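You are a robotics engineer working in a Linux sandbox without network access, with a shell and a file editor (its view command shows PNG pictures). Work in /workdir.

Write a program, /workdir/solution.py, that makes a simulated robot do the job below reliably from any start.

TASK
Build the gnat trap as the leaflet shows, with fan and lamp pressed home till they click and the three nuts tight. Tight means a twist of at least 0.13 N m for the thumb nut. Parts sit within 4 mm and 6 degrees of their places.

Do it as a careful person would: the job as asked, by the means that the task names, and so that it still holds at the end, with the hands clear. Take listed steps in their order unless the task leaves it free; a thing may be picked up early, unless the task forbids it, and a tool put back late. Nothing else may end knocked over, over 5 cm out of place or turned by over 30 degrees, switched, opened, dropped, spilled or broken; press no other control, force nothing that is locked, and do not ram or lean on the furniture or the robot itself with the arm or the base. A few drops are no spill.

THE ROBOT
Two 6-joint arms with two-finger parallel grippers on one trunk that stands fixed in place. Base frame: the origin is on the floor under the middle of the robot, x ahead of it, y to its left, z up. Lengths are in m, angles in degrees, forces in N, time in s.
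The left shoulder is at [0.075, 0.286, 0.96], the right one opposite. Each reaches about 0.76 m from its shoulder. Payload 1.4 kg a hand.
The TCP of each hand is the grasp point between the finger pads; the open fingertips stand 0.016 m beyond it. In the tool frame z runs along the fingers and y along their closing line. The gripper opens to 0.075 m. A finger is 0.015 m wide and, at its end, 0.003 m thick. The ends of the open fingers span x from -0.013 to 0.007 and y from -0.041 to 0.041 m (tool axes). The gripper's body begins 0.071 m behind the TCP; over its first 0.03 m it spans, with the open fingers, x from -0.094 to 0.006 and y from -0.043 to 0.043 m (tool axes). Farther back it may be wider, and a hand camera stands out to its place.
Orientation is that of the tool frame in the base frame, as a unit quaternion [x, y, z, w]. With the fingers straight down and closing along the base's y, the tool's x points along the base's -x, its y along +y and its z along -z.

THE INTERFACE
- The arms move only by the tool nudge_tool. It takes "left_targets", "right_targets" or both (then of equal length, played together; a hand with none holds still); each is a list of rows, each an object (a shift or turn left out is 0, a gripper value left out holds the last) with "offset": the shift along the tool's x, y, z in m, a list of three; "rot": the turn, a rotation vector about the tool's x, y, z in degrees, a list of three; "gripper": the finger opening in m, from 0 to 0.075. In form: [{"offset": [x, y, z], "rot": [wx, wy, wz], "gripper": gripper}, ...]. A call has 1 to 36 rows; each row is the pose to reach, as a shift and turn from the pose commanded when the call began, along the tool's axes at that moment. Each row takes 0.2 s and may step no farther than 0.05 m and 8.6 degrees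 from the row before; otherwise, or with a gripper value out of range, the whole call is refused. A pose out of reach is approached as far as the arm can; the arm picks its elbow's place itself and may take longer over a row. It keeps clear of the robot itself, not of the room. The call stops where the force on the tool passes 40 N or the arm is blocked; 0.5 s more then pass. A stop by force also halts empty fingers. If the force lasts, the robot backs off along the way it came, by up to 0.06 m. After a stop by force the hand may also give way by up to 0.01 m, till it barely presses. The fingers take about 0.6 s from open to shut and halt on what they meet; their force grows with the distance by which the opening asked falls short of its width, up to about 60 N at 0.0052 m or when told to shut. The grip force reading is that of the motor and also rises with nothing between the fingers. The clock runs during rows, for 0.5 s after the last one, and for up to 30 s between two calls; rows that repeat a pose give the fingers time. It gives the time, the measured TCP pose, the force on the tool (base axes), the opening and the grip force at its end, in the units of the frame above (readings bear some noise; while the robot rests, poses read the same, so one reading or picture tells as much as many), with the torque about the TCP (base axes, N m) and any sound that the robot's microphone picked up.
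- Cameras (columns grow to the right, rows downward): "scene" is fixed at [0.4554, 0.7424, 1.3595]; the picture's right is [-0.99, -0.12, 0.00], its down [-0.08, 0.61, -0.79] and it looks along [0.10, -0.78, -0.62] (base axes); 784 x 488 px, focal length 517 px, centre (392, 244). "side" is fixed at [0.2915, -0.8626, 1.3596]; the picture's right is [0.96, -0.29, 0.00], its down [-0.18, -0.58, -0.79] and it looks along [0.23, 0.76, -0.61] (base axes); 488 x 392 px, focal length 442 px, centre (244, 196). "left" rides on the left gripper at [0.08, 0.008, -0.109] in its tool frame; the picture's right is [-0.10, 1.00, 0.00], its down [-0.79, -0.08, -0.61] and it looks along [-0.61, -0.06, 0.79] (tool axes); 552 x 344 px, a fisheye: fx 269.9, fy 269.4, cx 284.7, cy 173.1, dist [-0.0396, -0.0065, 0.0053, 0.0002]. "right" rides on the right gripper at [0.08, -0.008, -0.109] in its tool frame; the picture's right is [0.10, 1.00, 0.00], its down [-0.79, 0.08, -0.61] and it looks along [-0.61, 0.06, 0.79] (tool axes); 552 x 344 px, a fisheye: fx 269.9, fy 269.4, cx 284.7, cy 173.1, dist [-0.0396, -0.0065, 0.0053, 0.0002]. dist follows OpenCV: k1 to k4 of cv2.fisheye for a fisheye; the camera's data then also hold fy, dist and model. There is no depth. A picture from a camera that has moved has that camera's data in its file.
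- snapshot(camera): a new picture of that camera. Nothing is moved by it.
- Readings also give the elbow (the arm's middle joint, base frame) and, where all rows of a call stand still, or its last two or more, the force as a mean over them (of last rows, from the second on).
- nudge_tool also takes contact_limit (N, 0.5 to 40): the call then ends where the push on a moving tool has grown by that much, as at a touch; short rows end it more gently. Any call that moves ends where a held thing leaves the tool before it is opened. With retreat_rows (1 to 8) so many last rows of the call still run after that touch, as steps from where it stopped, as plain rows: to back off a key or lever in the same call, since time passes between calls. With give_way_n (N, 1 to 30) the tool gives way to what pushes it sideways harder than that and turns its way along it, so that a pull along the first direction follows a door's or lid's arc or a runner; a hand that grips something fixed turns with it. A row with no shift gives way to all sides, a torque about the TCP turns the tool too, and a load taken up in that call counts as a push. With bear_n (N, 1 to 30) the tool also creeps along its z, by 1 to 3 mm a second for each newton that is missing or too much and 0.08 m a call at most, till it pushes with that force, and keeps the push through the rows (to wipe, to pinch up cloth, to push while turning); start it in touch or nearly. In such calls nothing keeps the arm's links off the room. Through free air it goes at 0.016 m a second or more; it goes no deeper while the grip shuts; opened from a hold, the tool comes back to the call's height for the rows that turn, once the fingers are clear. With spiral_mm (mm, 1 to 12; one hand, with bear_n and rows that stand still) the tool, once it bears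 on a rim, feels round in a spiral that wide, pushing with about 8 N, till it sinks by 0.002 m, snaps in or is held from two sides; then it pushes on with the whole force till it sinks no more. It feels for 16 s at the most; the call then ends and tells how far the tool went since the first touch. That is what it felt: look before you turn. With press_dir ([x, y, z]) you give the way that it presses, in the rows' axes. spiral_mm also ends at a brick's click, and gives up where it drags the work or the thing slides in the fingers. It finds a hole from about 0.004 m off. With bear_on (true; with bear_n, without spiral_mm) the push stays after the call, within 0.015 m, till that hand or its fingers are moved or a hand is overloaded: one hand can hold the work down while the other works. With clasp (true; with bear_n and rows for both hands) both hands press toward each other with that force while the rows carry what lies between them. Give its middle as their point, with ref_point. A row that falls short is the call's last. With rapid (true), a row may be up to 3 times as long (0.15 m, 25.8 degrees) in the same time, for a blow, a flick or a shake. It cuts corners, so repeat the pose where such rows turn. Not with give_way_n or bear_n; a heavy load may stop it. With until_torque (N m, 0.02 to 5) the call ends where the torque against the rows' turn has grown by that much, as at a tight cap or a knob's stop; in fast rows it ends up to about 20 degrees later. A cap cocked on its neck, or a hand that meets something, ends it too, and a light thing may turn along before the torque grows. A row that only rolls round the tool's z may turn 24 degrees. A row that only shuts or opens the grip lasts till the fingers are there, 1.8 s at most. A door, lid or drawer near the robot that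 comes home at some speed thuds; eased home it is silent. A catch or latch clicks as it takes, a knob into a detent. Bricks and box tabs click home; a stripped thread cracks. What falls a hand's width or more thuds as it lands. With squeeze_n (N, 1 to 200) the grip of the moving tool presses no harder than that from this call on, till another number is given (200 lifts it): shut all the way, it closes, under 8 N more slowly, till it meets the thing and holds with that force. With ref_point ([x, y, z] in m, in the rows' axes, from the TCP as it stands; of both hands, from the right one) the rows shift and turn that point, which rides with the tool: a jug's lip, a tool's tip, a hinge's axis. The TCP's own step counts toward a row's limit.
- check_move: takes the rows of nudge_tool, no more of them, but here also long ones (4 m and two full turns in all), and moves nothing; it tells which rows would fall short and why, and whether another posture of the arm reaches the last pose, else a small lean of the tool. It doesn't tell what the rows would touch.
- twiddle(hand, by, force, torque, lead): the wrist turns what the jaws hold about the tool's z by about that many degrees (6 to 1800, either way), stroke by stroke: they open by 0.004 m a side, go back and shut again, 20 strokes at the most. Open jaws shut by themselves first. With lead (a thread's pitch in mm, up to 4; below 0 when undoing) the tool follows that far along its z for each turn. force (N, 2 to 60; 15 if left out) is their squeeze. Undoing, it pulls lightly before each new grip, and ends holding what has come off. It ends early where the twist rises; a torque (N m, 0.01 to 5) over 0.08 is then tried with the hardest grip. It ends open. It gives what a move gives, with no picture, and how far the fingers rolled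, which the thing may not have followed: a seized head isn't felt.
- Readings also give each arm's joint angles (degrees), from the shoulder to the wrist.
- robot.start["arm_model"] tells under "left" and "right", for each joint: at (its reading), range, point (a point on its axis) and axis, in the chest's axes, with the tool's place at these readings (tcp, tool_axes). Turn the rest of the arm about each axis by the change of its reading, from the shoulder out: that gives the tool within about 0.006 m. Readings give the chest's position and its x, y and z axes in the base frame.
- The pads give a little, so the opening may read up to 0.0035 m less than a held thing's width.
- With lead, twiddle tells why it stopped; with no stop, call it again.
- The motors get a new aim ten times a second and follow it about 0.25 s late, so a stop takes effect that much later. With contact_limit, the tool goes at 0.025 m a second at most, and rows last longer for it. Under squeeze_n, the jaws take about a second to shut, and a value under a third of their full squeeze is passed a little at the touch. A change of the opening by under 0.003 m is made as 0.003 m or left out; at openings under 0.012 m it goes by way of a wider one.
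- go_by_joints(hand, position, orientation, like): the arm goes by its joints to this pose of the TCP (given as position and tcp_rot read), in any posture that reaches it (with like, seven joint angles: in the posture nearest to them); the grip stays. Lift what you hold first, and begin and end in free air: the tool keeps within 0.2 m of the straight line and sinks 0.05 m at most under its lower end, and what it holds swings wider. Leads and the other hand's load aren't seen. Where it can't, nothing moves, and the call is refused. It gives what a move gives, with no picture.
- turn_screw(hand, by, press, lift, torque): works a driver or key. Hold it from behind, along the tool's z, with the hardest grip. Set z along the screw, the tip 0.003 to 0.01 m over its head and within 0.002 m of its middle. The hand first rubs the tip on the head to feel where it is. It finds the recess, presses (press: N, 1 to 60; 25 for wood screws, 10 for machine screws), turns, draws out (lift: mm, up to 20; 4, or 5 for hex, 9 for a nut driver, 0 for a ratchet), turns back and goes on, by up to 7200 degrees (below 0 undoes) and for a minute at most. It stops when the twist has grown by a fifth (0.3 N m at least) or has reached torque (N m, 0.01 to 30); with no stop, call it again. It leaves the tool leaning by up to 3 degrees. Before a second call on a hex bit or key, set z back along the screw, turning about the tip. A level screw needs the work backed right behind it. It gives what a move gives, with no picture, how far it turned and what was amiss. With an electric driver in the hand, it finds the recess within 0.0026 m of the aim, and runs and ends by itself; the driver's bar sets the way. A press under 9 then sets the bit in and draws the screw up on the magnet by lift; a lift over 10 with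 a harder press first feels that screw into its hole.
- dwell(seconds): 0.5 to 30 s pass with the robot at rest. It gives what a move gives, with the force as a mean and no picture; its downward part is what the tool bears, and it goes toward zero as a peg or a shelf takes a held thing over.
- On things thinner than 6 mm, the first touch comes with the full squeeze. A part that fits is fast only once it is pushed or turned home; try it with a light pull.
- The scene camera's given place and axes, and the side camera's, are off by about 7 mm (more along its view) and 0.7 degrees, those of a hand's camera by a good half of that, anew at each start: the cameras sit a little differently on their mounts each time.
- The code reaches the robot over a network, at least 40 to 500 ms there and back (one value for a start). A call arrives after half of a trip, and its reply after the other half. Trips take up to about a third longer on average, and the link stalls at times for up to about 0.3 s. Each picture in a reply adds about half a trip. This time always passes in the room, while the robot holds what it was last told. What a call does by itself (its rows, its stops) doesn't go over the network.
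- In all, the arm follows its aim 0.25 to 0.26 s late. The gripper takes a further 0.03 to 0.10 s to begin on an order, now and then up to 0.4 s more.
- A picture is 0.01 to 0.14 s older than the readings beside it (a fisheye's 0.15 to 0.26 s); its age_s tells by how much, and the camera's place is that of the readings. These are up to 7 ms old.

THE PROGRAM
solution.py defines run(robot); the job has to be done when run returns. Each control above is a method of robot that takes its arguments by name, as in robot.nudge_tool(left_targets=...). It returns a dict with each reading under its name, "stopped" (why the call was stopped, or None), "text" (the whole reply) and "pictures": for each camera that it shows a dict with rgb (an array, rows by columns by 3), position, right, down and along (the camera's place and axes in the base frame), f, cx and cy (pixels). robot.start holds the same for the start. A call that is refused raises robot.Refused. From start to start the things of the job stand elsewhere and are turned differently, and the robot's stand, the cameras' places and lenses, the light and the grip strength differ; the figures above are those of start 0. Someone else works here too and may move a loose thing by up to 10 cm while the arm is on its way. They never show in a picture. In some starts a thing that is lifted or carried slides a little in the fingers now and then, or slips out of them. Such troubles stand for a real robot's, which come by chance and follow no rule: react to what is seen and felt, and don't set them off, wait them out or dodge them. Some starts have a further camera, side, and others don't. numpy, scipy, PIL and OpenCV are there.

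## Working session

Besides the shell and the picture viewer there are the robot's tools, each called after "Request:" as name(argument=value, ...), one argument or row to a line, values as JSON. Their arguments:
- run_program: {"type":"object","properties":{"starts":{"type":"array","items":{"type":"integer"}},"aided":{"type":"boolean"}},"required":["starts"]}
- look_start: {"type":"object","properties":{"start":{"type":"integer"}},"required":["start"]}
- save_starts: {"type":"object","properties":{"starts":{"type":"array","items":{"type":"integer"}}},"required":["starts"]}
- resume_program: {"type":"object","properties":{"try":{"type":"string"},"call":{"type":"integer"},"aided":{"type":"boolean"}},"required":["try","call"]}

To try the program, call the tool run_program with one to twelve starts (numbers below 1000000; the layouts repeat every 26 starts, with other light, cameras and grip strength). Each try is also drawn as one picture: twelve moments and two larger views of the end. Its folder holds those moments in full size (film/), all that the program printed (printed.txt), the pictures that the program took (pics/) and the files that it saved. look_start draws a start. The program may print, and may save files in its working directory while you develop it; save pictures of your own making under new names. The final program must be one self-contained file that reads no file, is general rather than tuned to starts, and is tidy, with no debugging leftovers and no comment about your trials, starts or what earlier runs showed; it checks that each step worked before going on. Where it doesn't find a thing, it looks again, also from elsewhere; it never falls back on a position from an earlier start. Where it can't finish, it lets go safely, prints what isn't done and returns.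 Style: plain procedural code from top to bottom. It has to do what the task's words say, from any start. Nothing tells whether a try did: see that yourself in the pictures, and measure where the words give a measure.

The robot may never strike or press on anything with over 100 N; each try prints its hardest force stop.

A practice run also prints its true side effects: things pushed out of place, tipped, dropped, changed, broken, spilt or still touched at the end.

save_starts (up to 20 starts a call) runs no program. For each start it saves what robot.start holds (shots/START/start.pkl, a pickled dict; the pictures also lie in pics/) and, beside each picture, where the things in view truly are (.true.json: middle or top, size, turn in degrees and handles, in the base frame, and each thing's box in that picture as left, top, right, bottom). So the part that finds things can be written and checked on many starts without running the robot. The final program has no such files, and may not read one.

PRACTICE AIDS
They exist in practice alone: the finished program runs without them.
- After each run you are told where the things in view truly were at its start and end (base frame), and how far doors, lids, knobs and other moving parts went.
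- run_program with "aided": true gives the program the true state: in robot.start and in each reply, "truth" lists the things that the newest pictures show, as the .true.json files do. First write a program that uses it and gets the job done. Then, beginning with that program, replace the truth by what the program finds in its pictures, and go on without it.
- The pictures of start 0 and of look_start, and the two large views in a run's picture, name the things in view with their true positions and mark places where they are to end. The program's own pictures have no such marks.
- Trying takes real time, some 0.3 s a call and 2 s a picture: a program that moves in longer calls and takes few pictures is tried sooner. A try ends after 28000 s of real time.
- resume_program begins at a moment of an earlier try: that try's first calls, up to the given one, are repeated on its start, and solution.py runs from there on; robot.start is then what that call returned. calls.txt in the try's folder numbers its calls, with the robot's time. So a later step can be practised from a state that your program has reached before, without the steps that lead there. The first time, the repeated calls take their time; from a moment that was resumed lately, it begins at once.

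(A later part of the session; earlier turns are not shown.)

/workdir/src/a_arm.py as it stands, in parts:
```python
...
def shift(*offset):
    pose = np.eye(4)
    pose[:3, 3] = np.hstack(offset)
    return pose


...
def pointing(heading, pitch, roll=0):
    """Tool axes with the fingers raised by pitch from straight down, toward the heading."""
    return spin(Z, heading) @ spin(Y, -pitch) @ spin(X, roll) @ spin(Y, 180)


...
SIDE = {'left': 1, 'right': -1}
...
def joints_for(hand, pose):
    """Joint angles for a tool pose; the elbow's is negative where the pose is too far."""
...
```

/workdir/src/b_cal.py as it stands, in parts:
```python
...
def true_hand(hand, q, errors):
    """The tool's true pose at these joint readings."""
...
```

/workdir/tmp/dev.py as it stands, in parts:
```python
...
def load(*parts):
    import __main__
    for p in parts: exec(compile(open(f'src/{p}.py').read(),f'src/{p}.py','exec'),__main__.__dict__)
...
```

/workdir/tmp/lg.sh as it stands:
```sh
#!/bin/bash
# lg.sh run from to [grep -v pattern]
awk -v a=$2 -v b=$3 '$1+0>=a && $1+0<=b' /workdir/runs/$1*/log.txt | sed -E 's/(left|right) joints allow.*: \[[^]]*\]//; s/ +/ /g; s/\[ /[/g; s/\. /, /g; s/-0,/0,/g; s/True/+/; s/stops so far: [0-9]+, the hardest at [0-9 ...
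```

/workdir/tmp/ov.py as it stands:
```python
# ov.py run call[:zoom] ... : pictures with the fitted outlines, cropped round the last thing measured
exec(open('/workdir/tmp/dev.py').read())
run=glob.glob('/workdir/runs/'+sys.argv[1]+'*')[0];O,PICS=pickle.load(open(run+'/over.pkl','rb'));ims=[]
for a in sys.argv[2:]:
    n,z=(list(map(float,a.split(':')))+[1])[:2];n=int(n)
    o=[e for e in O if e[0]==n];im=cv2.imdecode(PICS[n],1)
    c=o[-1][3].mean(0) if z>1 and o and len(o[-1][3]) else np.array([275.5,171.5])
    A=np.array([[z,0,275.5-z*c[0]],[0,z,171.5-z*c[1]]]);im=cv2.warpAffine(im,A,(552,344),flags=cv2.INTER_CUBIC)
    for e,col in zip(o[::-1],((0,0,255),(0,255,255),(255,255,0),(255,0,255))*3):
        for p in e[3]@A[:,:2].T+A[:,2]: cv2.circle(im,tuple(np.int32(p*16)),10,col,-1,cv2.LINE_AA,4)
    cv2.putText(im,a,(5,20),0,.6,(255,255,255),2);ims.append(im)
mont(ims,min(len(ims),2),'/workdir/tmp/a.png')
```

```bash
cd /workdir && W=170 tmp/lg.sh 023_start30 214 232 find; W=170 tmp/lg.sh 023_start30 273 284 find; W=170 tmp/lg.sh 023_start30 326 364 'find| \. '; python3 tmp/ov.py 023_start30 221 225 277 280 332 340
```

```text
 214 l 23 t596 z283.7 F [0.6 -0.7 -0.8] T-0.01 gap75.0/0 
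 214 == step 5 the duct real 776 cpu 183
 214 plan duct left 58 1.8
 215 l 2 t607 z283.7 F [1.1 1, 0.3] T0.02 gap17.4/0 
 216 l 23 t613 z104.3 F [-3.3 0.3 0.2] T0.05 gap17.4/0 
 217 see l duct + 0.72 270 [1.1 -2.1 -0.7 0, 0.1 0.3] chi 1
 218 l 7 t616 z71.4 F [3, 0.3 -1, ] T0.02 gap17.4/0 
 219 see l duct + 0.75 241 [0.3 -0.2 -0.2 0, 0.1 -0.4] chi 1
 220 l 7 t618 z27.2 F [-0.8 0, 0.9] T0.04 gap17.4/0 
 221 see l duct + 0.71 238 [-0.6 0.1 -0.5 -0.1 0.1 -0.3] chi 2
 222 l 2 t620 z25.4 F [-2, 0.3 1.2] T0.03 gap17.4/0 
 223 l 2 t622 z25.7 F [0, 0.1 1, ] T0.05 gap5.0/30 30 
 224 l 2 t623 z27.4 F [-2, 0, -0.8] T-0.02 gap5.0/30 
 225 see l duct + 0.63 220 [0.3 -1.1 0.3 0.3 0.1 -1.8] chi 1
 226 l 4 t626 z47.6 F [1.4 0.5 -2.1] T-0.07 gap5.0/30 
 227 l 21 t628 z100.2 F [2.1 -0.2 -0.4] T0.00 gap0.0/25 stopped in row 5 (left hand): the held thing left the tool; the commanded pose is now the measured one
 227 TROUBLE a part slipped out of the fingers 987
 228 l 2 t629 z100.3 F [2.1 -0.8 -0.2] T-0.01 gap0.0/25 
 229 l 2 t630 z101.2 F [-0.6 0.2 -0.4] T-0.02 gap17.0/0 
 230 l 2 t632 z101.2 F [0.3 -0.2 -0.2] T0.03 gap27.0/0 
 231 l 25 t638 z285.8 F [-0.4 -0.8 -1.6] T0.02 gap27.0/0 
 232 r 2 t639 z283.1 F [0.4 0.4 0.2] T0.03 gap30.9/0 
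 273 l 2 t760 z270.0 F [-0.3 0.5 0.2] T0.01 gap16.7/0 
 274 l 23 t765 z41.1 F [-8.6 3.1 5.4] T0.01 gap16.7/0 
 275 see l duct + 0.68 261 [-7.7 -4.2 -2.6 0.3 -0.1 2.2] chi 5
 276 l 6 t768 z35.7 F [-5.8 0.6 0.3] T0.03 gap16.7/0 
 277 l 12 t771 z34.8 F [-1.3 0.2 1.3] T0.05 gap16.7/0 
 278 see l duct + 0.81 162 [1.3 -1.3 -0.3 0, 0, 0.8] chi 1
 279 l 10 t774 z13.2 F [-1.2 -10.3 22.2] T1.09 gap16.7/0 
 280 see l duct + 0.54 136 [3.3 1.8 -5.5 0.6 -0.4 0.2] chi 17
 281 l 11 t777 z7.9 F [-7.4 7, 10.1] T0.08 gap16.6/0  stopped in row 4 (left hand): the force on the tool passed its limit at 40 N (the readings are from after the stop);
 281 TROUBLE the hand met something 1028
 282 l 2 t778 z9.1 F [-4.9 6.7 12.3] T-0.16 gap26.3/0 
 283 l 6 t780 z49.6 F [2.4 0.6 -1.8] T0.02 gap26.6/0 
 284 l 28 t787 z278.4 F [2.9 0.1 1.8] T-0.03 gap26.6/0 
 326 l 2 t909 z274.7 F [-0.2 -0.2 -0.1] T0.00 gap17.0/0 
 327 l 24 t915 z67.9 F [-3.8 1.5 1.4] T-0.01 gap17.0/0 
 328 see l duct + 0.75 264 [-1, -0.9 -0.5 0.1 0, -0.3] chi 0
 329 l 13 t919 z67.6 F [-3.1 1.3 0.5] T-0.06 gap17.0/0 
 330 see l duct + 0.72 250 [-0.3 1.1 0, 0.1 -0.1 -0.2] chi 1
 331 l 7 t922 z24.7 F [-2, -0.5 1, ] T-0.02 gap17.0/0 
 332 see l duct + 0.70 239 [2.6 -1.5 -0.3 0.1 0, 0.2] chi 7
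 333 l 2 t923 z24.2 F [0.9 -0.3 -0.2] T-0.02 gap17.0/0 
 334 l 2 t925 z24.5 F [-0.7 -0.4 0.3] T0.05 gap5.4/31 30 
 335 l 2 t926 z26.4 F [5.4 -1.2 -3.2] T-0.07 gap5.4/31 
 336 see l duct + 0.56 216 [-0.1 0.9 2.1 0.4 -0.3 0.9] chi 2
 337 l 4 t928 z44.5 F [1.3 -0.4 -1.6] T0.00 gap5.4/31 
 338 l 24 t934 z210.3 F [-1.9 1.8 -1.1] T-0.02 gap5.4/31 
 339 see l duct + 0.71 220 [-0.7 -0.1 0.2 0.3 0.3 -0.6] chi 0
 339 see l base + 0.82 137 [-0.7 0.1 -0.2 0, 0.1 -0.1] chi 0
 340 r 2 t936 z280.2 F [0.7 0, -0.7] T0.02 gap74.5/0 
 341 r 22 t941 z264.3 F [-0.5 -1.1 -0.7] T-0.02 gap74.5/0 
 342 see r base + 0.72 254 [-0.1 0.4 0, -0.1 -0.1 0.2] chi 1
 342 see r duct + 0.71 175 [0.2 0.3 -0.1 -0.1 0, 0, ] chi 1
 343 l 2 t943 z204.7 F [2.6 -1.4 0.1] T-0.03 gap5.4/31 
 344 see r base + 0.70 253 [0, -0.2 0.1 0, 0, 0.1] chi 1
 344 see r duct + 0.77 175 [0.1 0, -0.3 -0.4 -0.2 0, ] chi 1
 345 see l base + 0.79 151 [-0.1 0.2 0.6 0, 0, -0.1] chi 4
 345 see l duct + 0.72 220 [-0.2 0, -0.3 0.1 0.3 0, ] chi 3
 345 miss [3.7 2.7 2.5 0.2 -0.1 -0.4]
 346 l 2 t945 z201.4 F [-3.2 2.7 -0.5] T0.06 gap5.4/31 
 347 see r base + 0.72 230 [0, -0.2 0.1 0, 0, 0, ] chi 0
 347 see r duct + 0.78 175 [0.3 -0.1 0.3 -0.2 -0.3 0, ] chi 1
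 348 see l base + 0.76 140 [-0.2 0, -0.1 0, 0, 0, ] chi 1
 348 see l duct + 0.69 220 [-0.1 0, -0.2 0.2 0.2 0.1] chi 2
 348 miss [3.1 1.7 -0.6 0.2 -0.1 -0.1]
 349 l 2 t948 z201.0 F [-3.1 1.7 -1.1] T-0.03 gap5.4/31 
 350 see r base + 0.70 230 [0, -0.1 0, 0, 0, 0, ] chi 0
 350 see r duct + 0.77 175 [-0.2 0, -0.1 -0.2 -0.3 -0.2] chi 1
 351 see l base + 0.77 137 [0.2 0.4 -0.1 0, 0, 0.1] chi 2
 351 see l duct + 0.68 220 [0, -0.1 -0.1 0.2 0.2 0.2] chi 3
 351 miss [2.4 1.3 -1.1 0.1 -0.3 0.1]
 352 l 2 t950 z200.8 F [-1.8 1.1 -0.9] T-0.01 gap5.4/31 
 353 l 5 t952 z189.7 F [0.2 0.1 1.1] T0.00 gap5.4/31 
 353 down 98 [1, 0.4 -0.3 0.1 0.2 0.1]
 354 l 3 t953 z179.0 F [-0.2 0, 0.3] T0.03 gap5.4/31 
 354 down 88 [0.9 0.1 -1, 0.2 0.2 0.2]
 355 l 5 t955 z157.5 F [0.3 -0.8 0, ] T-0.04 gap5.4/31 
 355 down 65 [1.1 -0.4 0.7 0, 0.6 0.3]
 356 l 6 t957 z131.0 F [-2.1 1.1 0.2] T0.04 gap5.4/31 
 356 down 40 [1.1 -0.5 -0.8 0.1 0.2 0.2]
 357 l 6 t959 z101.3 F [0.1 -0.3 0.3] T0.01 gap5.4/31 
 357 down 10 [0.5 0.1 -0.5 0.2 0, 0.1]
 358 l 4 t960 z92.7 F [-0.1 -0.8 2.3] T0.06 gap5.3/31 
 358 down 0.0 [-0.8 -0.6 1.2 -0.3 0.7 0, ]
 359 l 2 t962 z91.6 F [-1, 0, 1.3] T0.01 gap13.3/0 
 360 l 14 t966 z218.6 F [-1.2 0.7 -1, ] T0.00 gap13.3/0 
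 361 see r base + 0.75 248 [0.2 -0.6 0, 0, 0, -0.1] chi 0
 361 see r duct + 0.69 194 [-0.8 -0.8 0.9 -0.5 -0.4 -0.1] chi 1
 362 see l base + 0.74 123 [-0.9 -0.1 0.6 -0.1 0, 0, ] chi 2
 362 see l duct None 0.00 0 [0, 0, 0, 0, 0, 0.] chi 0
 362 seen + [-0.8 -0.8 0.8 -0.5 -0.4 0, ]
 363 l 28 t973 z278.2 F [1.5 0.9 0.7] T0.01 gap13.3/0 
 364 r 21 t978 z281.6 F [2.2 -0.2 1.4] T-0.01 gap74.5/0 
 364 == step 6 the fan real 1146 cpu 276
 364 plan rotor left 30 1.7Traceback (most recent call last):
  File "/workdir/tmp/ov.py", line 6, in <module>
    o=[e for e in O if e[0]==n];im=cv2.imdecode(PICS[n],1)
                                                ~~~~^^^
KeyError: 277
```

View /workdir/runs/023_start30/film.png

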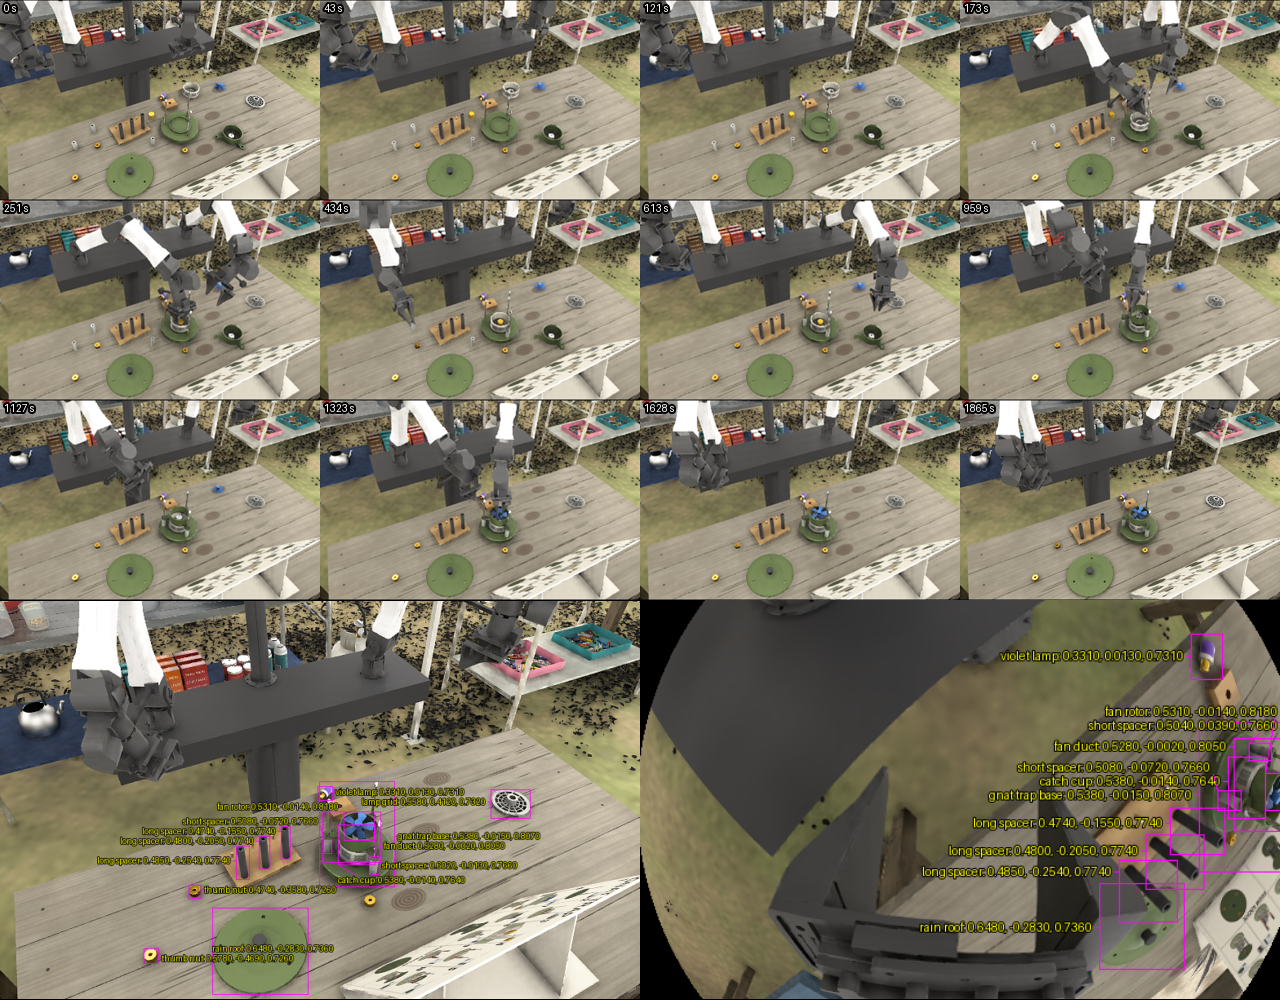

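```bash
cd /workdir && W=150 tmp/lg.sh 023_start30 364 412 'find' | cut -c1-110; cat > tmp/cc.py <<'EOF'
exec(open('/workdir/tmp/dev.py').read());load('a_arm','b_cal')
fs=sorted(glob.glob('/workdir/runs/'+sys.argv[1]+'*/cal*.pkl'),key=lambda f:int(f.split('cal')[-1][:-4]))
for f in fs:
    V,(e,C,P)=pickle.load(open(f,'rb'));out=[]
    for k,h in enumerate(SIDE):
        for pose in (shift(660,180*SIDE[h],30)@pointing(-10*SIDE[h],58),shift(400,200*SIDE[h],30)@pointing(0,30),shift(540,0,200)@pointing(-30*SIDE[h],30)):
            q=joints_for(h,pose);out.append((true_hand(h,q,e[31*k:31*k+31])-pose)[:3,3])
    print(f.split('/')[-1],len(P),*np.round(out,0))
EOF
python3 tmp/cc.py 023_start30; python3 tmp/cc.py 023_start29
```

```text
 364 r 21 t978 z281.6 F [2.2 -0.2 1.4] T-0.01 gap74.5/0 
 364 == step 6 the fan real 1146 cpu 276
 364 plan rotor left 30 1.7
 365 l 2 t982 z278.6 F [-0.1 0, 0.1] T-0.02 gap30.3/0 
 366 l 31 t989 z75.9 F [-0.3 0.5 0.4] T0.00 gap30.3/0 
 367 see l rotor + 0.65 147 [1.4 -1.9 1.7 -0.1 -0.1 -6.3] chi 9
 368 l 26 t996 z59.3 F [0.7 -0.9 -0.5] T0.00 gap30.3/0 
 369 see l rotor + 0.60 172 [0.2 1.6 -0.5 0.1 0, -0.2] chi 1
 370 l 6 t998 z24.4 F [-0.1 -0.3 1.3] T-0.02 gap30.3/0 
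 371 see l rotor + 0.57 185 [-0.2 0.1 -0.7 0, 0.1 0.1] chi 1
 372 l 2 t1000 z23.7 F [0, 0.2 1.5] T0.01 gap30.3/0 
 373 l 2 t1002 z23.5 F [0.6 -0.1 0.3] T0.00 gap14.5/30 30 
 374 l 2 t1003 z28.4 F [2.1 0, -0.5] T-0.01 gap14.5/30 
 375 see l rotor + 0.50 145 [-1.5 0.4 -0.1 2.1 -2.8 2.7] chi 6 0.53 154 [-4.4 1.9 0.1 -0.3 2.9 5.1] chi 1
 376 l 4 t1006 z51.1 F [0.1 -0.3 -1.4] T-0.02 gap14.5/30 
 377 l 36 t1014 z129.6 F [-2.9 1.1 -0.4] T-0.01 gap14.6/31 
 378 see l rotor None 0.44 147 [0.6 -0.3 -0.9 1.8 1.6 1.5] chi 1 0.59 157 [-3.5 1.8 0.5 5.3 11.8 -1.1] chi 3
 378 see l base + 0.75 295 [0.4 0.4 0.8 -0.1 0, 0.3] chi 1
 379 r 2 t1016 z281.6 F [0.3 -0.4 -0.5] T0.02 gap74.5/0 
 380 r 19 t1021 z178.3 F [0.6 -1, 0.4] T0.00 gap74.5/0 
 381 see r base + 0.71 316 [-0.1 -0.8 1, 0, -0.1 0, ] chi 1
 381 see r duct + 0.60 171 [-0.1 -1.3 0.3 0, 0.3 -0.4] chi 4
 381 see r rotor + 0.55 64 [-1.5 1.7 3.5 4.3 5.4 0.5] chi 9
 382 l 3 t1023 z147.9 F [-1.4 2.1 -1.6] T-0.01 gap14.5/30 
 383 l 2 t1024 z140.5 F [3.1 -1.4 0.3] T0.02 gap14.5/30 
 384 l 4 t1026 z119.8 F [0.2 -0.7 1.2] T0.01 gap14.5/29 
 385 see r base + 0.69 315 [-0.1 -0.1 0.2 0, 0, 0, ] chi 0
 385 see r duct + 0.67 169 [0, -0.3 -0.1 0, 0, 0, ] chi 0
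 385 see r rotor + 0.60 62 [-2.3 -0.8 -3.1 -0.1 1.4 1, ] chi 7
 386 see l base + 0.62 286 [-0.8 0.4 -0.1 -0.1 0.1 0, ] chi 4
 386 see l duct + 0.55 249 [0.1 0.8 -1.8 0, 0, 0, ] chi 33
 386 see l rotor + 0.58 137 [0.8 1.1 0, 0.4 0, -0.2] chi 5
 386 miss [-5.6 -1.1 3.8 0.2 1.5 0.5]
 387 l 2 t1028 z115.1 F [3.9 -1.5 0.6] T-0.01 gap14.5/30 
 388 see r base + 0.73 309 [-0.1 -0.1 0.1 0, 0, 0, ] chi 0
 388 see r duct + 0.69 172 [0, -0.1 0, 0, 0, 0, ] chi 0
 388 see r rotor + 0.66 38 [-0.8 0.3 -1.3 0, 0.5 0, ] chi 2
 389 see l base + 0.59 282 [-0.1 0.6 -0.4 0, 0, 0.1] chi 2
 389 see l duct + 0.60 243 [0.1 0.1 -0.1 0, 0, 0, ] chi 1
 389 see l rotor + 0.51 119 [0.1 0.4 -0.2 -0.4 0.6 0.5] chi 5
 389 miss [-4.2 0.1 -1.7 -0.8 1.2 0.8]
 390 l 2 t1030 z115.3 F [1.3 -1.5 -0.9] T0.01 gap14.5/31 
 391 see r base + 0.72 306 [0, 0, 0, 0, 0, -0.] chi 0
 391 see r duct + 0.65 172 [0, 0, 0, 0, 0, -0.] chi 0
 391 see r rotor + 0.70 37 [0.1 0, 0, -0.1 0.1 0.1] chi 0
 392 see l base + 0.73 288 [-1, -0.8 -0.2 0, 0, -0.1] chi 8
 392 see l duct + 0.62 235 [-0.1 0, 0.4 0, 0, 0, ] chi 3
 392 see l rotor + 0.50 121 [-0.1 0, 0, 0.3 0, 0, ] chi 0 0.56 125 [-4.5 2.8 1.9 0.6 5.8 -0.6] chi 2
 392 miss [-3.2 1.2 -1.8 0.2 0.6 0.4]
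 393 l 2 t1032 z116.3 F [-2.6 0.3 0.3] T0.01 gap14.5/30 
 394 l 6 t1034 z109.8 F [-4.3 2.4 6.1] T-0.01 gap14.5/29 
 394 down 0.0 [2.4 -1.4 5.3 -0.4 -0.8 0.1]
 395 l 3 t1036 z116.9 F [4.8 -3.1 -1.4] T0.01 gap14.5/29 
 396 see r base + 0.68 314 [0.2 0.1 0, 0, 0, 0.1] chi 0
 396 see r duct + 0.72 172 [0.1 -0.2 0, 0, 0, 0, ] chi 1
 396 see r rotor + 0.68 53 [-0.8 0.3 -0.7 -2.1 2.5 0.8] chi 3
 397 see l base + 0.74 285 [-0.8 0.2 -0.5 0.1 0.1 0, ] chi 2
 397 see l duct + 0.58 228 [-0.1 0, 0.9 0, 0.1 0, ] chi 9
 397 see l rotor + 0.57 138 [-0.2 0.2 0, 0.7 0.5 0.9] chi 3
 397 miss [-1.1 0.4 -0.3 -1.5 2.9 1.4]
 398 l 3 t1038 z115.9 F [3.1 -1.7 -0.3] T0.00 gap14.5/30 
 399 l 6 t1040 z110.6 F [-1.9 1.6 6, ] T0.04 gap14.5/30 
 399 down 0.0 [3.6 -1.3 6.5 -0.4 -0.9 0.2]
 400 l 3 t1042 z117.9 F [-2.3 0.8 -1, ] T0.00 gap14.5/29 
 401 see r base + 0.73 305 [0, -0.1 0, 0, 0, 0, ] chi 0
 401 see r duct + 0.71 173 [0, -0.1 0, 0, 0, 0, ] chi 0
 401 see r rotor + 0.55 56 [-0.5 0.5 0.3 1.2 1.4 -2.3] chi 3
 402 see l base + 0.72 295 [0.3 0.9 -0.2 0.1 0, 0.1] chi 1
 402 see l duct + 0.60 215 [-0.2 -0.1 0.5 0, 0, 0, ] chi 4
 402 see l rotor + 0.53 150 [-0.3 0.1 0.4 1.2 0.3 1.2] chi 7
 402 miss [-1, 0.3 2.7 2.3 1.5 -1.1]
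 403 l 3 t1044 z117.6 F [0.7 -2.7 3.7] T0.15 gap14.5/30 
 404 l 7 t1047 z114.5 F [-10.5 3.5 21.1] T0.33 gap14.5/30 
 404 down 0.0 [4.1 -0.2 12.4 0.2 -1.3 0.3]
 405 l 2 t1048 z117.3 F [-5.1 2.4 2.7] T-0.01 gap14.5/30 
 406 see r base + 0.68 305 [0.1 -0.2 0, 0, 0, 0, ] chi 0
 406 see r duct + 0.65 174 [0, -0.2 0, 0, 0, 0, ] chi 1
 406 see r rotor + 0.72 58 [0.3 -0.8 0, 0.8 1.7 -2.4] chi 3
 407 see l base + 0.68 297 [-0.6 0.4 -0.4 0.1 0, -0.1] chi 2
 407 see l duct + 0.67 207 [-0.2 0, 0.5 0, 0, 0, ] chi 4
 407 see l rotor + 0.61 157 [-0.2 0.1 -0.3 -0.2 0.6 0.8] chi 4
 407 miss [1.8 -0.6 3, 0.7 1.7 -1.6]
 408 l 2 t1050 z119.8 F [2.3 -0.8 5.3] T-0.07 gap14.5/30 
 409 see r base + 0.71 304 [0, 0, 0, 0, 0, -0.] chi 0
 409 see r duct + 0.63 176 [0, -0.1 0, 0, 0, 0, ] chi 0
 409 see r rotor + 0.63 63 [0.5 -0.6 0.1 0, -0.5 0.2] chi 2
 410 see l base + 0.71 308 [-0.7 -1.6 0, 0, 0, -0.1] chi 7
 410 see l duct + 0.63 194 [-0.1 0, 0.1 0, 0, 0, ] chi 1
 410 see l rotor + 0.59 161 [-0.1 -0.1 0, 0.1 0.4 0, ] chi 1
 410 miss [7.7 -2, 6, -0.2 -1.8 -0.1]
 411 l 3 t1053 z120.0 F [1.3 -0.9 4.8] T-0.02 gap14.5/30 
 412 see r base + 0.70 303 [0, 0, 0, 0, 0, -0.] chi 0
 412 see r duct + 0.66 177 [0, 0, 0, 0, 0, 0.] chi 0
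 412 see r rotor + 0.55 67 [-0.1 0.2 0.6 -0.2 -0.6 0.1] chi 2
cal40.pkl 1969 [  1. -10.   4.] [ 5. -7.  2.] [ -1. -11.  -0.] [ -5. -15. -10.] [ -6. -11.  -4.] [  0. -15.  -8.]
cal272.pkl 2164 [ -0. -11.   3.] [ 3. -8.  1.] [ -1. -12.  -1.] [ -5. -14. -10.] [ -6. -10.  -4.] [  0. -14.  -9.]
cal325.pkl 1975 [  1. -11.   4.] [ 5. -8.  1.] [ -1. -12.  -0.] [ -5. -15.  -9.] [ -6. -11.  -3.] [  1. -15.  -8.]
cal513.pkl 1818 [  2. -13.   4.] [  5. -10.   1.] [ -1. -13.   0.] [ -4. -15.  -9.] [ -5. -11.  -4.] [  0. -16.  -7.]
cal659.pkl 1783 [  2. -10.   4.] [ 5. -8.  1.] [ -1. -11.  -0.] [ -4. -13.  -9.] [-5. -9. -2.] [  1. -13.  -7.]
cal702.pkl 1926 [  1. -11.   5.] [ 4. -8.  2.] [ -1. -12.   0.] [ -4. -13.  -9.] [-3. -9. -4.] [ -0. -14.  -7.]
cal745.pkl 1842 [ 2. -9.  5.] [ 5. -7.  2.] [ -0. -10.   1.] [ -3. -12.  -8.] [-4. -9. -3.] [ -0. -12.  -7.]
cal788.pkl 1871 [  2. -11.   4.] [ 5. -9.  2.] [ -1. -11.   0.] [ -3. -13.  -9.] [-3. -9. -3.] [  1. -13.  -8.]
cal40.pkl 3474 [-4. -6. -6.] [-4. -3. -4.] [-5. -5. -8.] [ -9. -13. -13.] [-11. -10.  -5.] [ -4. -14.  -9.]
cal535.pkl 4297 [-3. -6. -4.] [-3. -3. -3.] [-5. -5. -6.] [ -7. -12. -13.] [-9. -9. -7.] [ -4. -14.  -9.]
cal600.pkl 3630 [-3. -6. -4.] [-2. -3. -2.] [-5. -5. -6.] [ -8. -14. -12.] [-10. -11.  -5.] [ -3. -16.  -8.]
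cal702.pkl 4168 [-3. -7. -5.] [-2. -3. -4.] [-5. -5. -7.] [ -9. -14. -12.] [-12. -11.  -5.] [ -3. -15.  -9.]
cal917.pkl 3296 [ 0. -0. -5.] [ 0.  1. -4.] [-2.  0. -6.] [ -6.  -6. -31.] [ -2.  -3. -15.] [-13.  -9. -21.]
cal971.pkl 4070 [-3. -6. -5.] [-2. -3. -3.] [-5. -5. -7.] [ -8. -13. -14.] [-10. -10.  -6.] [ -3. -15. -10.]
cal1024.pkl 4179 [-3. -7. -5.] [-3. -3. -3.] [-6. -5. -6.] [ -7. -12. -13.] [-9. -9. -6.] [ -4. -14.  -9.]
```

```bash
cd /workdir && python3 tmp/ov.py 023_start30 225 275 278 280 && cp tmp/a.png tmp/b.png && python3 tmp/ov.py 023_start30 371:2 375:2 378:2 381:4 392:2 391:4
```

```text
(no output)
```

View /workdir/tmp/b.png

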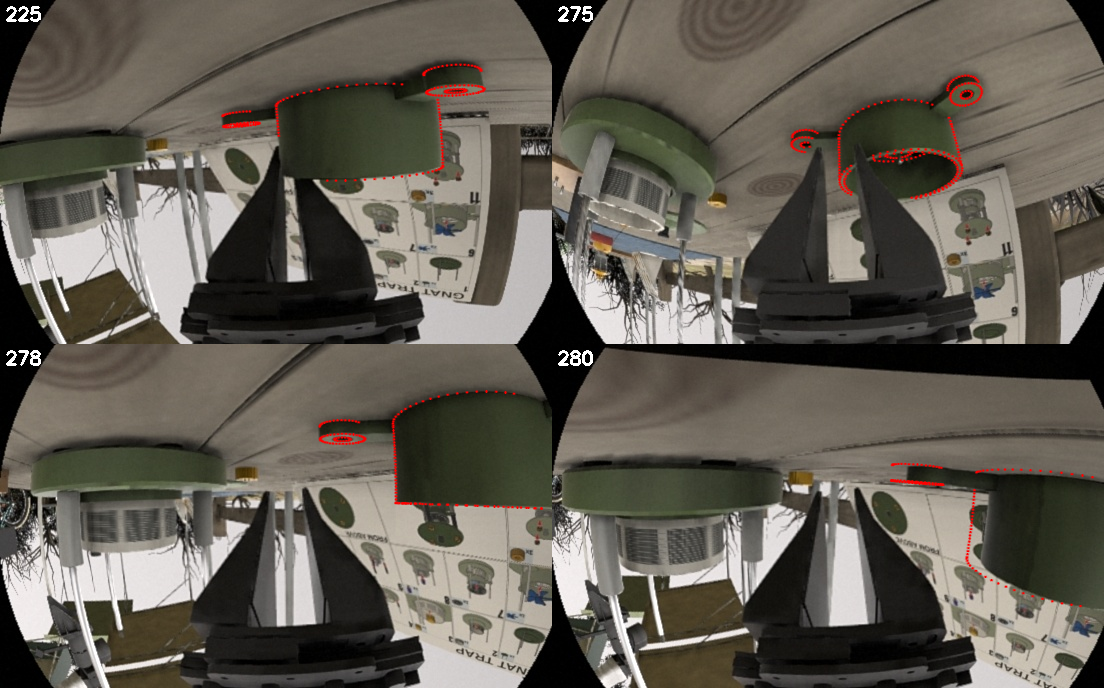

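View /workdir/tmp/a.png

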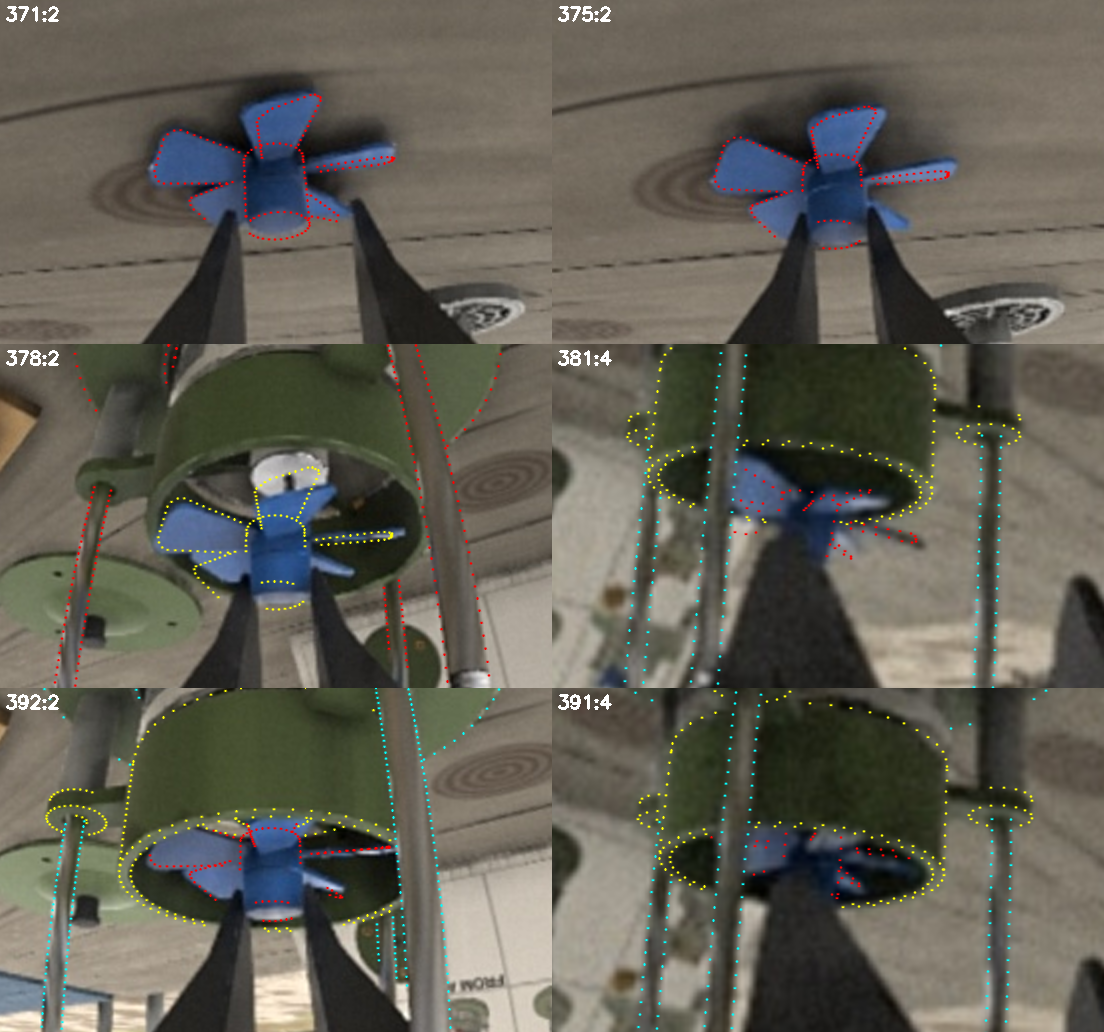

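```bash
cd /workdir && W=150 tmp/lg.sh 023_start29 380 440 'find|see . base|see . grid' | cut -c1-120; W=150 tmp/lg.sh 023_start29 440 490 'find|see' | cut -c1-120 | grep -E "down|miss|stop"; python3 tmp/ov.py 023_start29 391:2 394:2 397:3 402:2 401:3 414:2
```

```text
 380 l 29 t888 z284.9 F [-1, -1, -1.] T-0.01 gap74.6/0 
 380 == step 9 the lamp real 1141 cpu 259
 380 plan lamp left 80 1.6
 381 l 2 t891 z284.2 F [-0.5 -0.9 -0.8] T-0.01 gap33.9/0 
 382 l 31 t898 z88.9 F [-0.8 2.2 0.7] T-0.01 gap33.9/0 
 383 see l lamp + 0.56 117 [-1.5 -0.3 2.4 -0.9 1.7 0, ] chi 4
 384 l 7 t900 z69.3 F [-1, 1.5 0.4] T-0.03 gap33.9/0 
 385 see l lamp + 0.60 139 [-0.4 1.5 -0.6 -0.1 0.2 0, ] chi 1
 386 l 7 t903 z31.5 F [0.8 -0.3 1.4] T-0.01 gap33.9/0 
 387 see l lamp + 0.60 163 [0.3 0.2 0.7 -0.1 0.1 0, ] chi 1
 388 l 2 t904 z30.3 F [-1, 0.6 -0.6] T-0.04 gap33.9/0 
 389 l 2 t906 z30.3 F [1.1 -2.5 2.4] T0.02 gap19.8/27 30 
 390 l 2 t907 z34.8 F [1.7 -1.8 -1.1] T-0.01 gap19.8/26 
 391 see l lamp + 0.66 129 [0.3 -0.8 -2.3 -1.4 3.5 0, ] chi 6
 392 l 4 t909 z57.3 F [1.6 -2.2 -1, ] T-0.02 gap19.8/27 
 393 l 32 t916 z215.1 F [-0.1 -0.5 0.9] T0.02 gap19.8/26 
 394 see l lamp + 0.56 124 [3.5 -0.4 1.3 -0.5 0, 0, ] chi 3
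 395 r 2 t918 z285.3 F [-0.2 0.2 -0.2] T-0.01 gap74.7/0 
 396 r 21 t923 z212.5 F [0.4 -1.7 -0.3] T0.03 gap74.7/0 
 397 see r lamp + 0.73 74 [-3, 1, -2.3 0, -0.2 0, ] chi 17
 398 l 2 t924 z204.8 F [-1.4 2.4 1.1] T0.00 gap19.8/26 
 399 l 4 t926 z176.2 F [-4.8 5.2 1, ] T-0.01 gap19.8/26 
 400 see r lamp + 0.76 59 [-0.2 0, 1.2 0, 0.2 0, ] chi 1
 401 see l lamp + 0.57 127 [0.2 0.1 0, 0, -0.3 0, ] chi 1
 401 miss [-0.5 2.7 4.8 0.3 0.6 0, ]
 402 l 2 t928 z172.5 F [0.2 0, 1.3] T0.02 gap19.8/26 
 403 see r lamp + 0.74 58 [0.2 0.2 0.5 -0.1 0.2 0, ] chi 1
 404 see l lamp + 0.62 116 [0.2 -0.2 0, -0.2 -0.3 0, ] chi 1
 404 miss [0.2 3.3 1.1 -0.1 0.1 0.4]
 405 l 2 t930 z171.1 F [0.2 -0.2 0, ] T0.00 gap19.8/27 
 406 see r lamp + 0.72 58 [-0.5 -0.2 -0.7 0, -0.1 0, ] chi 1
 407 see l lamp + 0.63 99 [0.1 0, 0, -0.1 -0.2 0, ] chi 0
 407 miss [-0.4 0.5 -0.9 -0.3 0, 0, ]
 408 l 2 t932 z172.5 F [5, -5.6 -2, ] T-0.04 gap19.8/27 
 409 l 8 t934 z167.2 F [-3.7 3.3 4.6] T-0.04 gap19.7/26 
 409 down 0.0 [4.7 -1.5 11.1 -1.3 -2, 0.4]
 410 l 3 t935 z172.3 F [2.3 -3.4 -1.3] T0.02 gap19.7/26 
 411 see r lamp + 0.59 59 [-2, -0.2 0.7 0.2 3.5 0, ] chi 7
 412 see l lamp + 0.55 110 [-0.9 0.3 0.4 0.7 1.7 0, ] chi 11
 412 miss [-2.9 1.2 0.5 1, 4.8 0.2]
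 413 l 3 t937 z172.1 F [-1, 0.7 1.1] T0.00 gap19.7/26 
 414 see r lamp + 0.77 62 [0.5 0.6 2.1 0, 0.5 0, ] chi 3
 415 see l lamp + 0.56 110 [-0.1 0.1 0.2 0.1 0.3 0, ] chi 2
 415 miss [-0.2 1.6 2.4 0, 1.4 0.1]
 416 l 2 t939 z169.0 F [-1.1 2.5 1.4] T-0.02 gap19.7/26 
 417 see r lamp + 0.76 63 [0.3 0.3 -0.3 0.1 0.7 0, ] chi 2
 418 see l lamp + 0.65 94 [-0.1 0.1 0.2 0.1 0.2 0, ] chi 2
 418 miss [-0.3 0.9 -1, 0.4 1.5 0, ]
 419 l 2 t941 z169.6 F [0.1 0.5 0.1] T-0.03 gap19.7/26 
 420 l 8 t943 z164.4 F [-3.3 4.7 4.8] T-0.03 gap19.7/26 
 420 down 0.0 [2.2 -1.2 10.4 -1.3 -2.3 0.4]
 421 l 3 t945 z169.3 F [2.7 -2.5 -1.3] T0.00 gap19.7/26 
 422 see r lamp + 0.60 58 [-0.1 0.3 0, -2.5 0, 0, ] chi 1
 423 see l lamp + 0.57 91 [-1.4 0.3 0.8 2.5 1.9 0, ] chi 18
 423 miss [-2.1 1, -1, 0.6 1.8 0.3]
 424 l 2 t946 z170.0 F [-3.6 4.8 0.9] T-0.02 gap19.7/26 
 425 see r lamp + 0.70 60 [-0.1 0, 1.7 -0.3 0.5 0, ] chi 3
 426 see l lamp + 0.59 97 [-0.2 0, 0.2 0, 0.4 0, ] chi 2
 426 miss [-0.5 0.5 1.8 -0.1 0.8 0.2]
 427 l 2 t948 z168.4 F [-0.8 2.6 1.4] T0.01 gap19.7/27 
 428 l 8 t950 z164.5 F [2.5 -1.7 1.6] T-0.06 gap19.7/26 
 428 down 0.0 [3.4 -1.3 12, -1.3 -2.5 0.5]
 429 l 3 t952 z167.5 F [0.4 -0.6 -1.6] T-0.05 gap19.7/26 
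 430 see r lamp + 0.70 57 [-2.4 0, -0.3 -1.2 4.6 0, ] chi 11
 431 see l lamp + 0.58 86 [-0.7 -0.1 0.6 1.3 0.9 0, ] chi 10
 431 miss [-4.4 0.7 -1.6 0.7 5.3 0.3]
 432 l 4 t954 z167.7 F [-1.5 3.1 1.6] T0.01 gap19.7/26 
 433 see r lamp + 0.78 63 [0.8 0.5 2.1 -0.5 0.1 0, ] chi 2
 434 see l lamp + 0.52 64 [-0.1 -0.1 0.1 0, 0.2 0, ] chi 1
 434 miss [-1.3 0.4 1, -0.3 0.7 0.1]
 435 l 2 t956 z165.8 F [-1.8 2.9 0.2] T-0.02 gap19.7/26 
 436 see r lamp + 0.64 61 [-0.4 0.1 0.2 -0.1 0.1 0, ] chi 1
 437 see l lamp + 0.74 34 [0.1 0, -0.1 -0.1 0, 0, ] chi 0
 437 miss [-0.2 0.8 -0.9 0, 0.2 0.2]
 438 l 2 t958 z165.6 F [-1.8 2, 1.3] T0.00 gap19.7/26 
 439 l 7 t960 z162.1 F [-3.9 4.9 4.1] T-0.01 gap19.7/26 
 439 down 0.0 [1.9 0, 11.2 -1.2 -2.2 0.3]
 440 l 3 t961 z167.3 F [1.7 -2.5 -2, ] T0.01 gap19.7/27 
 442 miss [-2, 0.2 -0.1 0.9 3.3 -0.1]
 445 miss [0.8 -0.1 4, -0.3 9.6 0.1]
 448 miss [-2.6 1.3 -1.5 -0.2 -0.1 0.2]
 450 down 0.0 [-1.1 -1.5 11.2 -1.2 -2.5 -0.3]
 453 miss [-1.5 1.1 -1.6 -1.1 -1.2 -0.4]
 456 miss [-1, 0.1 -2.2 -1.3 -0.6 -0.5]
 458 down 0.0 [1.2 -1.1 10.8 -1.2 -2.1 0, ]
 461 miss [2.5 -0.5 1.4 -0.3 -4.5 -0.2]
 464 miss [1.1 0.5 -0.5 0.2 -0.3 0, ]
 467 miss [1.2 1.1 -0.5 -0.1 -0.6 0.1]
 469 down 0.0 [-0.5 0, 9.9 -1.1 -1.7 -0.1]
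 472 miss [0.6 0.2 4.4 4.4 6.5 0.1]
 475 miss [-1.3 -0.7 1, -0.7 -0.3 -0.1]
 478 miss [-1.6 -1, -1, 0.1 -1.1 -0.3]
 480 down 0.0 [0.4 -1.5 11.6 -1.1 -2.2 -0.1]Traceback (most recent call last):
  File "/workdir/tmp/ov.py", line 6, in <module>
    o=[e for e in O if e[0]==n];im=cv2.imdecode(PICS[n],1)
                                                ~~~~^^^
KeyError: 402
```

```bash
cd /workdir && python3 tmp/ov.py 023_start29 391:2 394:2 406:4 407:2 411:4 412:2; W=150 tmp/lg.sh 023_start29 481 492 'find' | cut -c1-120;  W=150 tmp/lg.sh 023_start29 535 556 'find' | cut -c1-120; W=150 tmp/lg.sh 023_start29 637 660 'find|see . grid' | cut -c1-120;W=150 tmp/lg.sh 023_start29 708 720 'find|see . grid' | cut -c1-120
```

```text
 481 l 3 t997 z166.0 F [1.3 -1.9 -1.6] T-0.01 gap19.7/26 
 481 TROUBLE the lamp does not go in 1430
 482 l 2 t998 z165.6 F [0.3 -1.3 -0.9] T0.03 gap19.7/27 
 483 l 8 t1001 z227.8 F [-0.3 -0.3 -1.4] T0.00 gap19.7/26 
 484 l 36 t1010 z64.3 F [-2.8 2, 1.1] T0.00 gap19.7/27 
 485 see l lamp + 0.76 120 [0.2 0.1 -0.3 -0.2 1, 0, ] chi 0
 485 see l block + 0.87 135 [2, -1.1 -0.5 0, -0.1 0.2] chi 3
 486 l 2 t1012 z63.4 F [2.5 -2.4 -0.4] T0.00 gap19.7/26 
 487 l 3 t1013 z51.5 F [-1.8 0.1 -0.3] T0.02 gap19.7/26 
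 488 l 8 t1015 z34.6 F [1.1 0.5 0.6] T0.01 gap19.7/26 
 489 l 2 t1016 z34.6 F [-0.4 0.5 0.7] T0.02 gap24.8/0 
 490 see l lamp + 0.65 133 [-1.6 0.2 6.3 -0.8 -0.7 0, ] chi 5
 491 l 5 t1018 z74.3 F [-0.6 0.3 -1.5] T0.01 gap24.8/0 
 492 l 27 t1024 z282.5 F [0.1 0.4 0.2] T0.02 gap24.8/0 
 535 r 18 t1108 z284.3 F [-1.5 0.6 0, ] T0.01 gap74.7/0 
 535 survey missing []
 535 == step 9 the lamp real 1439 cpu 290
 535 plan lamp left 100 2.1
 536 l 2 t1130 z280.7 F [1.3 0.2 -1.3] T-0.01 gap32.9/0 
 537 l 31 t1137 z89.9 F [0.3 0.1 1.2] T0.02 gap32.9/0 
 538 see l lamp + 0.51 122 [-0.7 -0.2 -0.4 1.1 -0.1 0, ] chi 0
 539 l 13 t1141 z72.7 F [3.9 -3.7 -1.5] T-0.01 gap32.9/0 
 540 see l lamp + 0.66 137 [-0.5 1.7 1, -0.2 -1.4 0, ] chi 3
 541 l 7 t1143 z30.8 F [-0.5 -0.2 1.3] T0.01 gap32.9/0 
 542 see l lamp + 0.65 155 [1.1 0.5 0.1 -0.5 -0.1 0, ] chi 3
 543 l 2 t1145 z28.5 F [-1.7 2.6 0.2] T-0.01 gap32.9/0 
 544 l 2 t1146 z28.5 F [0.5 0.3 1.5] T0.02 gap20.0/26 30 
 545 l 2 t1148 z33.0 F [0, 0.4 -1.5] T0.01 gap20.0/27 
 546 see l lamp + 0.65 120 [2.1 -0.1 0, -1.5 0.2 0, ] chi 2
 547 l 5 t1150 z64.1 F [5.1 -4.9 -1.2] T0.00 gap20.0/26 
 548 l 30 t1157 z224.5 F [2.5 -4.2 -1.7] T0.01 gap20.0/26 
 549 see l lamp + 0.65 112 [2.2 0, 2.8 1.7 7.4 0, ] chi 9
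 549 see l base + 0.85 247 [-0.8 3.7 -2.2 -0.1 0.1 0.3] chi 3
 549 TROUBLE the grip does not suit the place 1365
 550 l 2 t1158 z223.3 F [0.2 -1.1 0.7] T0.01 gap20.0/26 
 551 l 35 t1167 z56.0 F [-2.1 0.8 0.3] T0.01 gap20.0/26 
 552 see l lamp + 0.60 116 [1.7 -0.6 1.2 -2.2 -2.1 0, ] chi 2
 553 l 3 t1168 z51.2 F [-2, 2.1 0.6] T0.01 gap19.9/26 
 554 l 8 t1171 z32.9 F [0.1 -0.5 1.2] T0.01 gap19.9/26 
 555 l 2 t1172 z33.0 F [-1.9 1.5 0.7] T0.03 gap24.9/0 
 556 see l lamp + 0.67 130 [-0.2 3.8 -0.9 -0.4 1.1 0, ] chi 2
 637 r 21 t1347 z286.1 F [1.4 0.3 -0.1] T-0.02 gap74.7/0 
 637 == step 10 the lamp's click real 1654 cpu 316
 637 plan press lamp right 20 1.1
 638 r 2 t1351 z285.8 F [0.7 -1.1 -1.1] T-0.02 gap0.0/13 30 
 639 l 2 t1352 z281.9 F [2.3 0.5 0.3] T0.02 gap74.9/0 
 640 l 26 t1358 z282.3 F [-3.2 1.2 -0.2] T0.02 gap74.9/0 
 641 r 19 t1363 z203.8 F [2, 0.8 0.5] T0.00 gap0.0/13 
 642 r 3 t1364 z181.9 F [5.2 1, 0.1] T-0.02 gap0.0/12 
 643 see l base + 0.70 242 [-1.1 -0.1 0.5 0, -0.1 -0.1] chi 1
 643 see l lamp + 0.65 54 [0.6 -0.2 0.7 0, 0.1 0, ] chi 2
 644 see r base + 0.76 172 [1.7 -1.3 0.6 0, -0.2 0, ] chi 2
 644 see r lamp + 0.62 92 [-0.4 0.6 0.1 -0.2 -0.3 0, ] chi 3
 645 r 2 t1366 z182.6 F [0.7 -0.5 0.4] T-0.02 gap0.0/13 
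 646 r 3 t1367 z177.1 F [4.6 0.5 0, ] T0.01 gap0.0/13 
 647 r 7 t1369 z174.6 F [3.8 -0.3 4.6] T-0.03 gap0.0/12 
 647 press 6 [5.1 0.5 2.4 -0.3 0.9 -0.1]
 648 r 7 t1372 z172.5 F [-3.9 0, 7, ] T-0.02 gap0.0/13 
 648 press 12 [8.3 0.7 3.1 -0.3 1.9 -0.1]
 649 r 6 t1373 z170.9 F [1.5 0.6 14.2] T-0.02 gap0.0/12 
 649 press 17 [9.6 0.7 4.3 -0.3 2.1 0, ]
 650 r 6 t1375 z169.5 F [1.6 0.6 17.4] T0.01 gap0.0/12 
 650 press 22 [11, 0.7 5.2 -0.3 2.3 0, ]
 651 r 5 t1377 z167.3 F [3, 0.4 21.2] T-0.01 gap0.0/13 
 651 press 26 [13.3 1.4 6.6 -0.3 2.5 0, ]
 652 r 5 t1379 z166.0 F [-0.6 0.1 23, ] T0.01 gap0.0/13 
 652 press 30 [14.1 1.3 7.6 -0.3 3, 0, ]
 653 r 4 t1380 z163.7 F [3.8 0.8 25.2] T0.01 gap0.0/13 
 653 press 33 [15.6 1.1 9.4 -0.3 3.1 0.2]
 654 r 4 t1382 z161.5 F [0.1 0, 24.3] T0.00 gap0.0/13 
 654 press 36 [17.1 1, 11.1 -0.3 3.7 0, ]
 655 r 12 t1385 z178.6 F [-4.6 -0.2 -0.4] T-0.02 gap0.0/13 
 656 r 3 t1386 z188.4 F [7.7 1, 0.3] T-0.05 gap0.0/13 
 657 see l base + 0.73 241 [0.5 0.5 0.1 0, 0, -0.1] chi 1
 657 see l lamp + 0.60 45 [-0.1 -0.1 0, 0, 0, 0, ] chi 1
 658 r 3 t1388 z204.6 F [-3.5 0.6 -0.9] T0.01 gap0.0/12 
 659 r 20 t1392 z286.6 F [1.7 -0.2 0.5] T0.00 gap0.0/13 
 660 l 26 t1398 z282.4 F [1.1 1.5 1.4] T-0.01 gap74.9/0 
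 660 TROUBLE the lamp did not click 1531
 708 see l base + 0.70 237 [-0.4 0.7 0.2 0, -0.1 0.1] chi 0
 708 see l lamp + 0.58 48 [0, -0.2 0, 0.1 0, 0, ] chi 0
 709 see r base + 0.82 157 [2.4 0.9 0.5 0, -0.2 0.1] chi 1
 709 see r lamp + 0.58 89 [0.1 0.2 -0.2 0.4 -0.1 0, ] chi 1
 710 r 2 t1521 z182.7 F [3.1 0.1 0.2] T-0.01 gap0.0/28 
 711 r 4 t1522 z178.6 F [-5, -1.3 -0.2] T-0.03 gap0.0/28 
 712 r 7 t1524 z173.7 F [-0.5 0, 3.3] T0.01 gap0.0/28 
 712 press 6 [6.4 0.2 2.6 -0.2 1.3 -0.2]
 713 r 6 t1526 z171.4 F [2.6 -0.1 9.5] T0.00 gap0.0/28 
 713 press 12 [10, 0.3 3.5 -0.2 2.1 -0.1]
 714 r 6 t1528 z169.9 F [2.6 1.4 13.8] T0.05 gap0.0/28 heard: snap 
 714 press 17 [10.4 0.3 5, -0.2 2.2 -0.1]
 715 r 6 t1530 z178.7 F [-3.8 -1.9 -0.4] T0.01 gap0.0/28 
 716 r 3 t1531 z189.0 F [-4.1 -1.2 -0.4] T-0.02 gap0.0/28 
 717 see l base + 0.71 239 [0.2 0.1 0, 0, 0, -0.2] chi 0
 717 see l lamp + 0.66 44 [-0.3 0, -0.2 0, 0, 0, ] chi 2
 718 r 3 t1533 z206.1 F [-3.7 -0.1 -0.9] T0.02 gap0.0/28 
 719 r 19 t1538 z286.5 F [2.1 -1, 0.5] T0.02 gap0.0/28 
 720 l 26 t1543 z284.6 F [2.1 0.9 0.9] T-0.04 gap74.9/0 
 720 == step 11 a long spacer real 1873 cpu 337
 720 plan long 8 right 40 0.6
```

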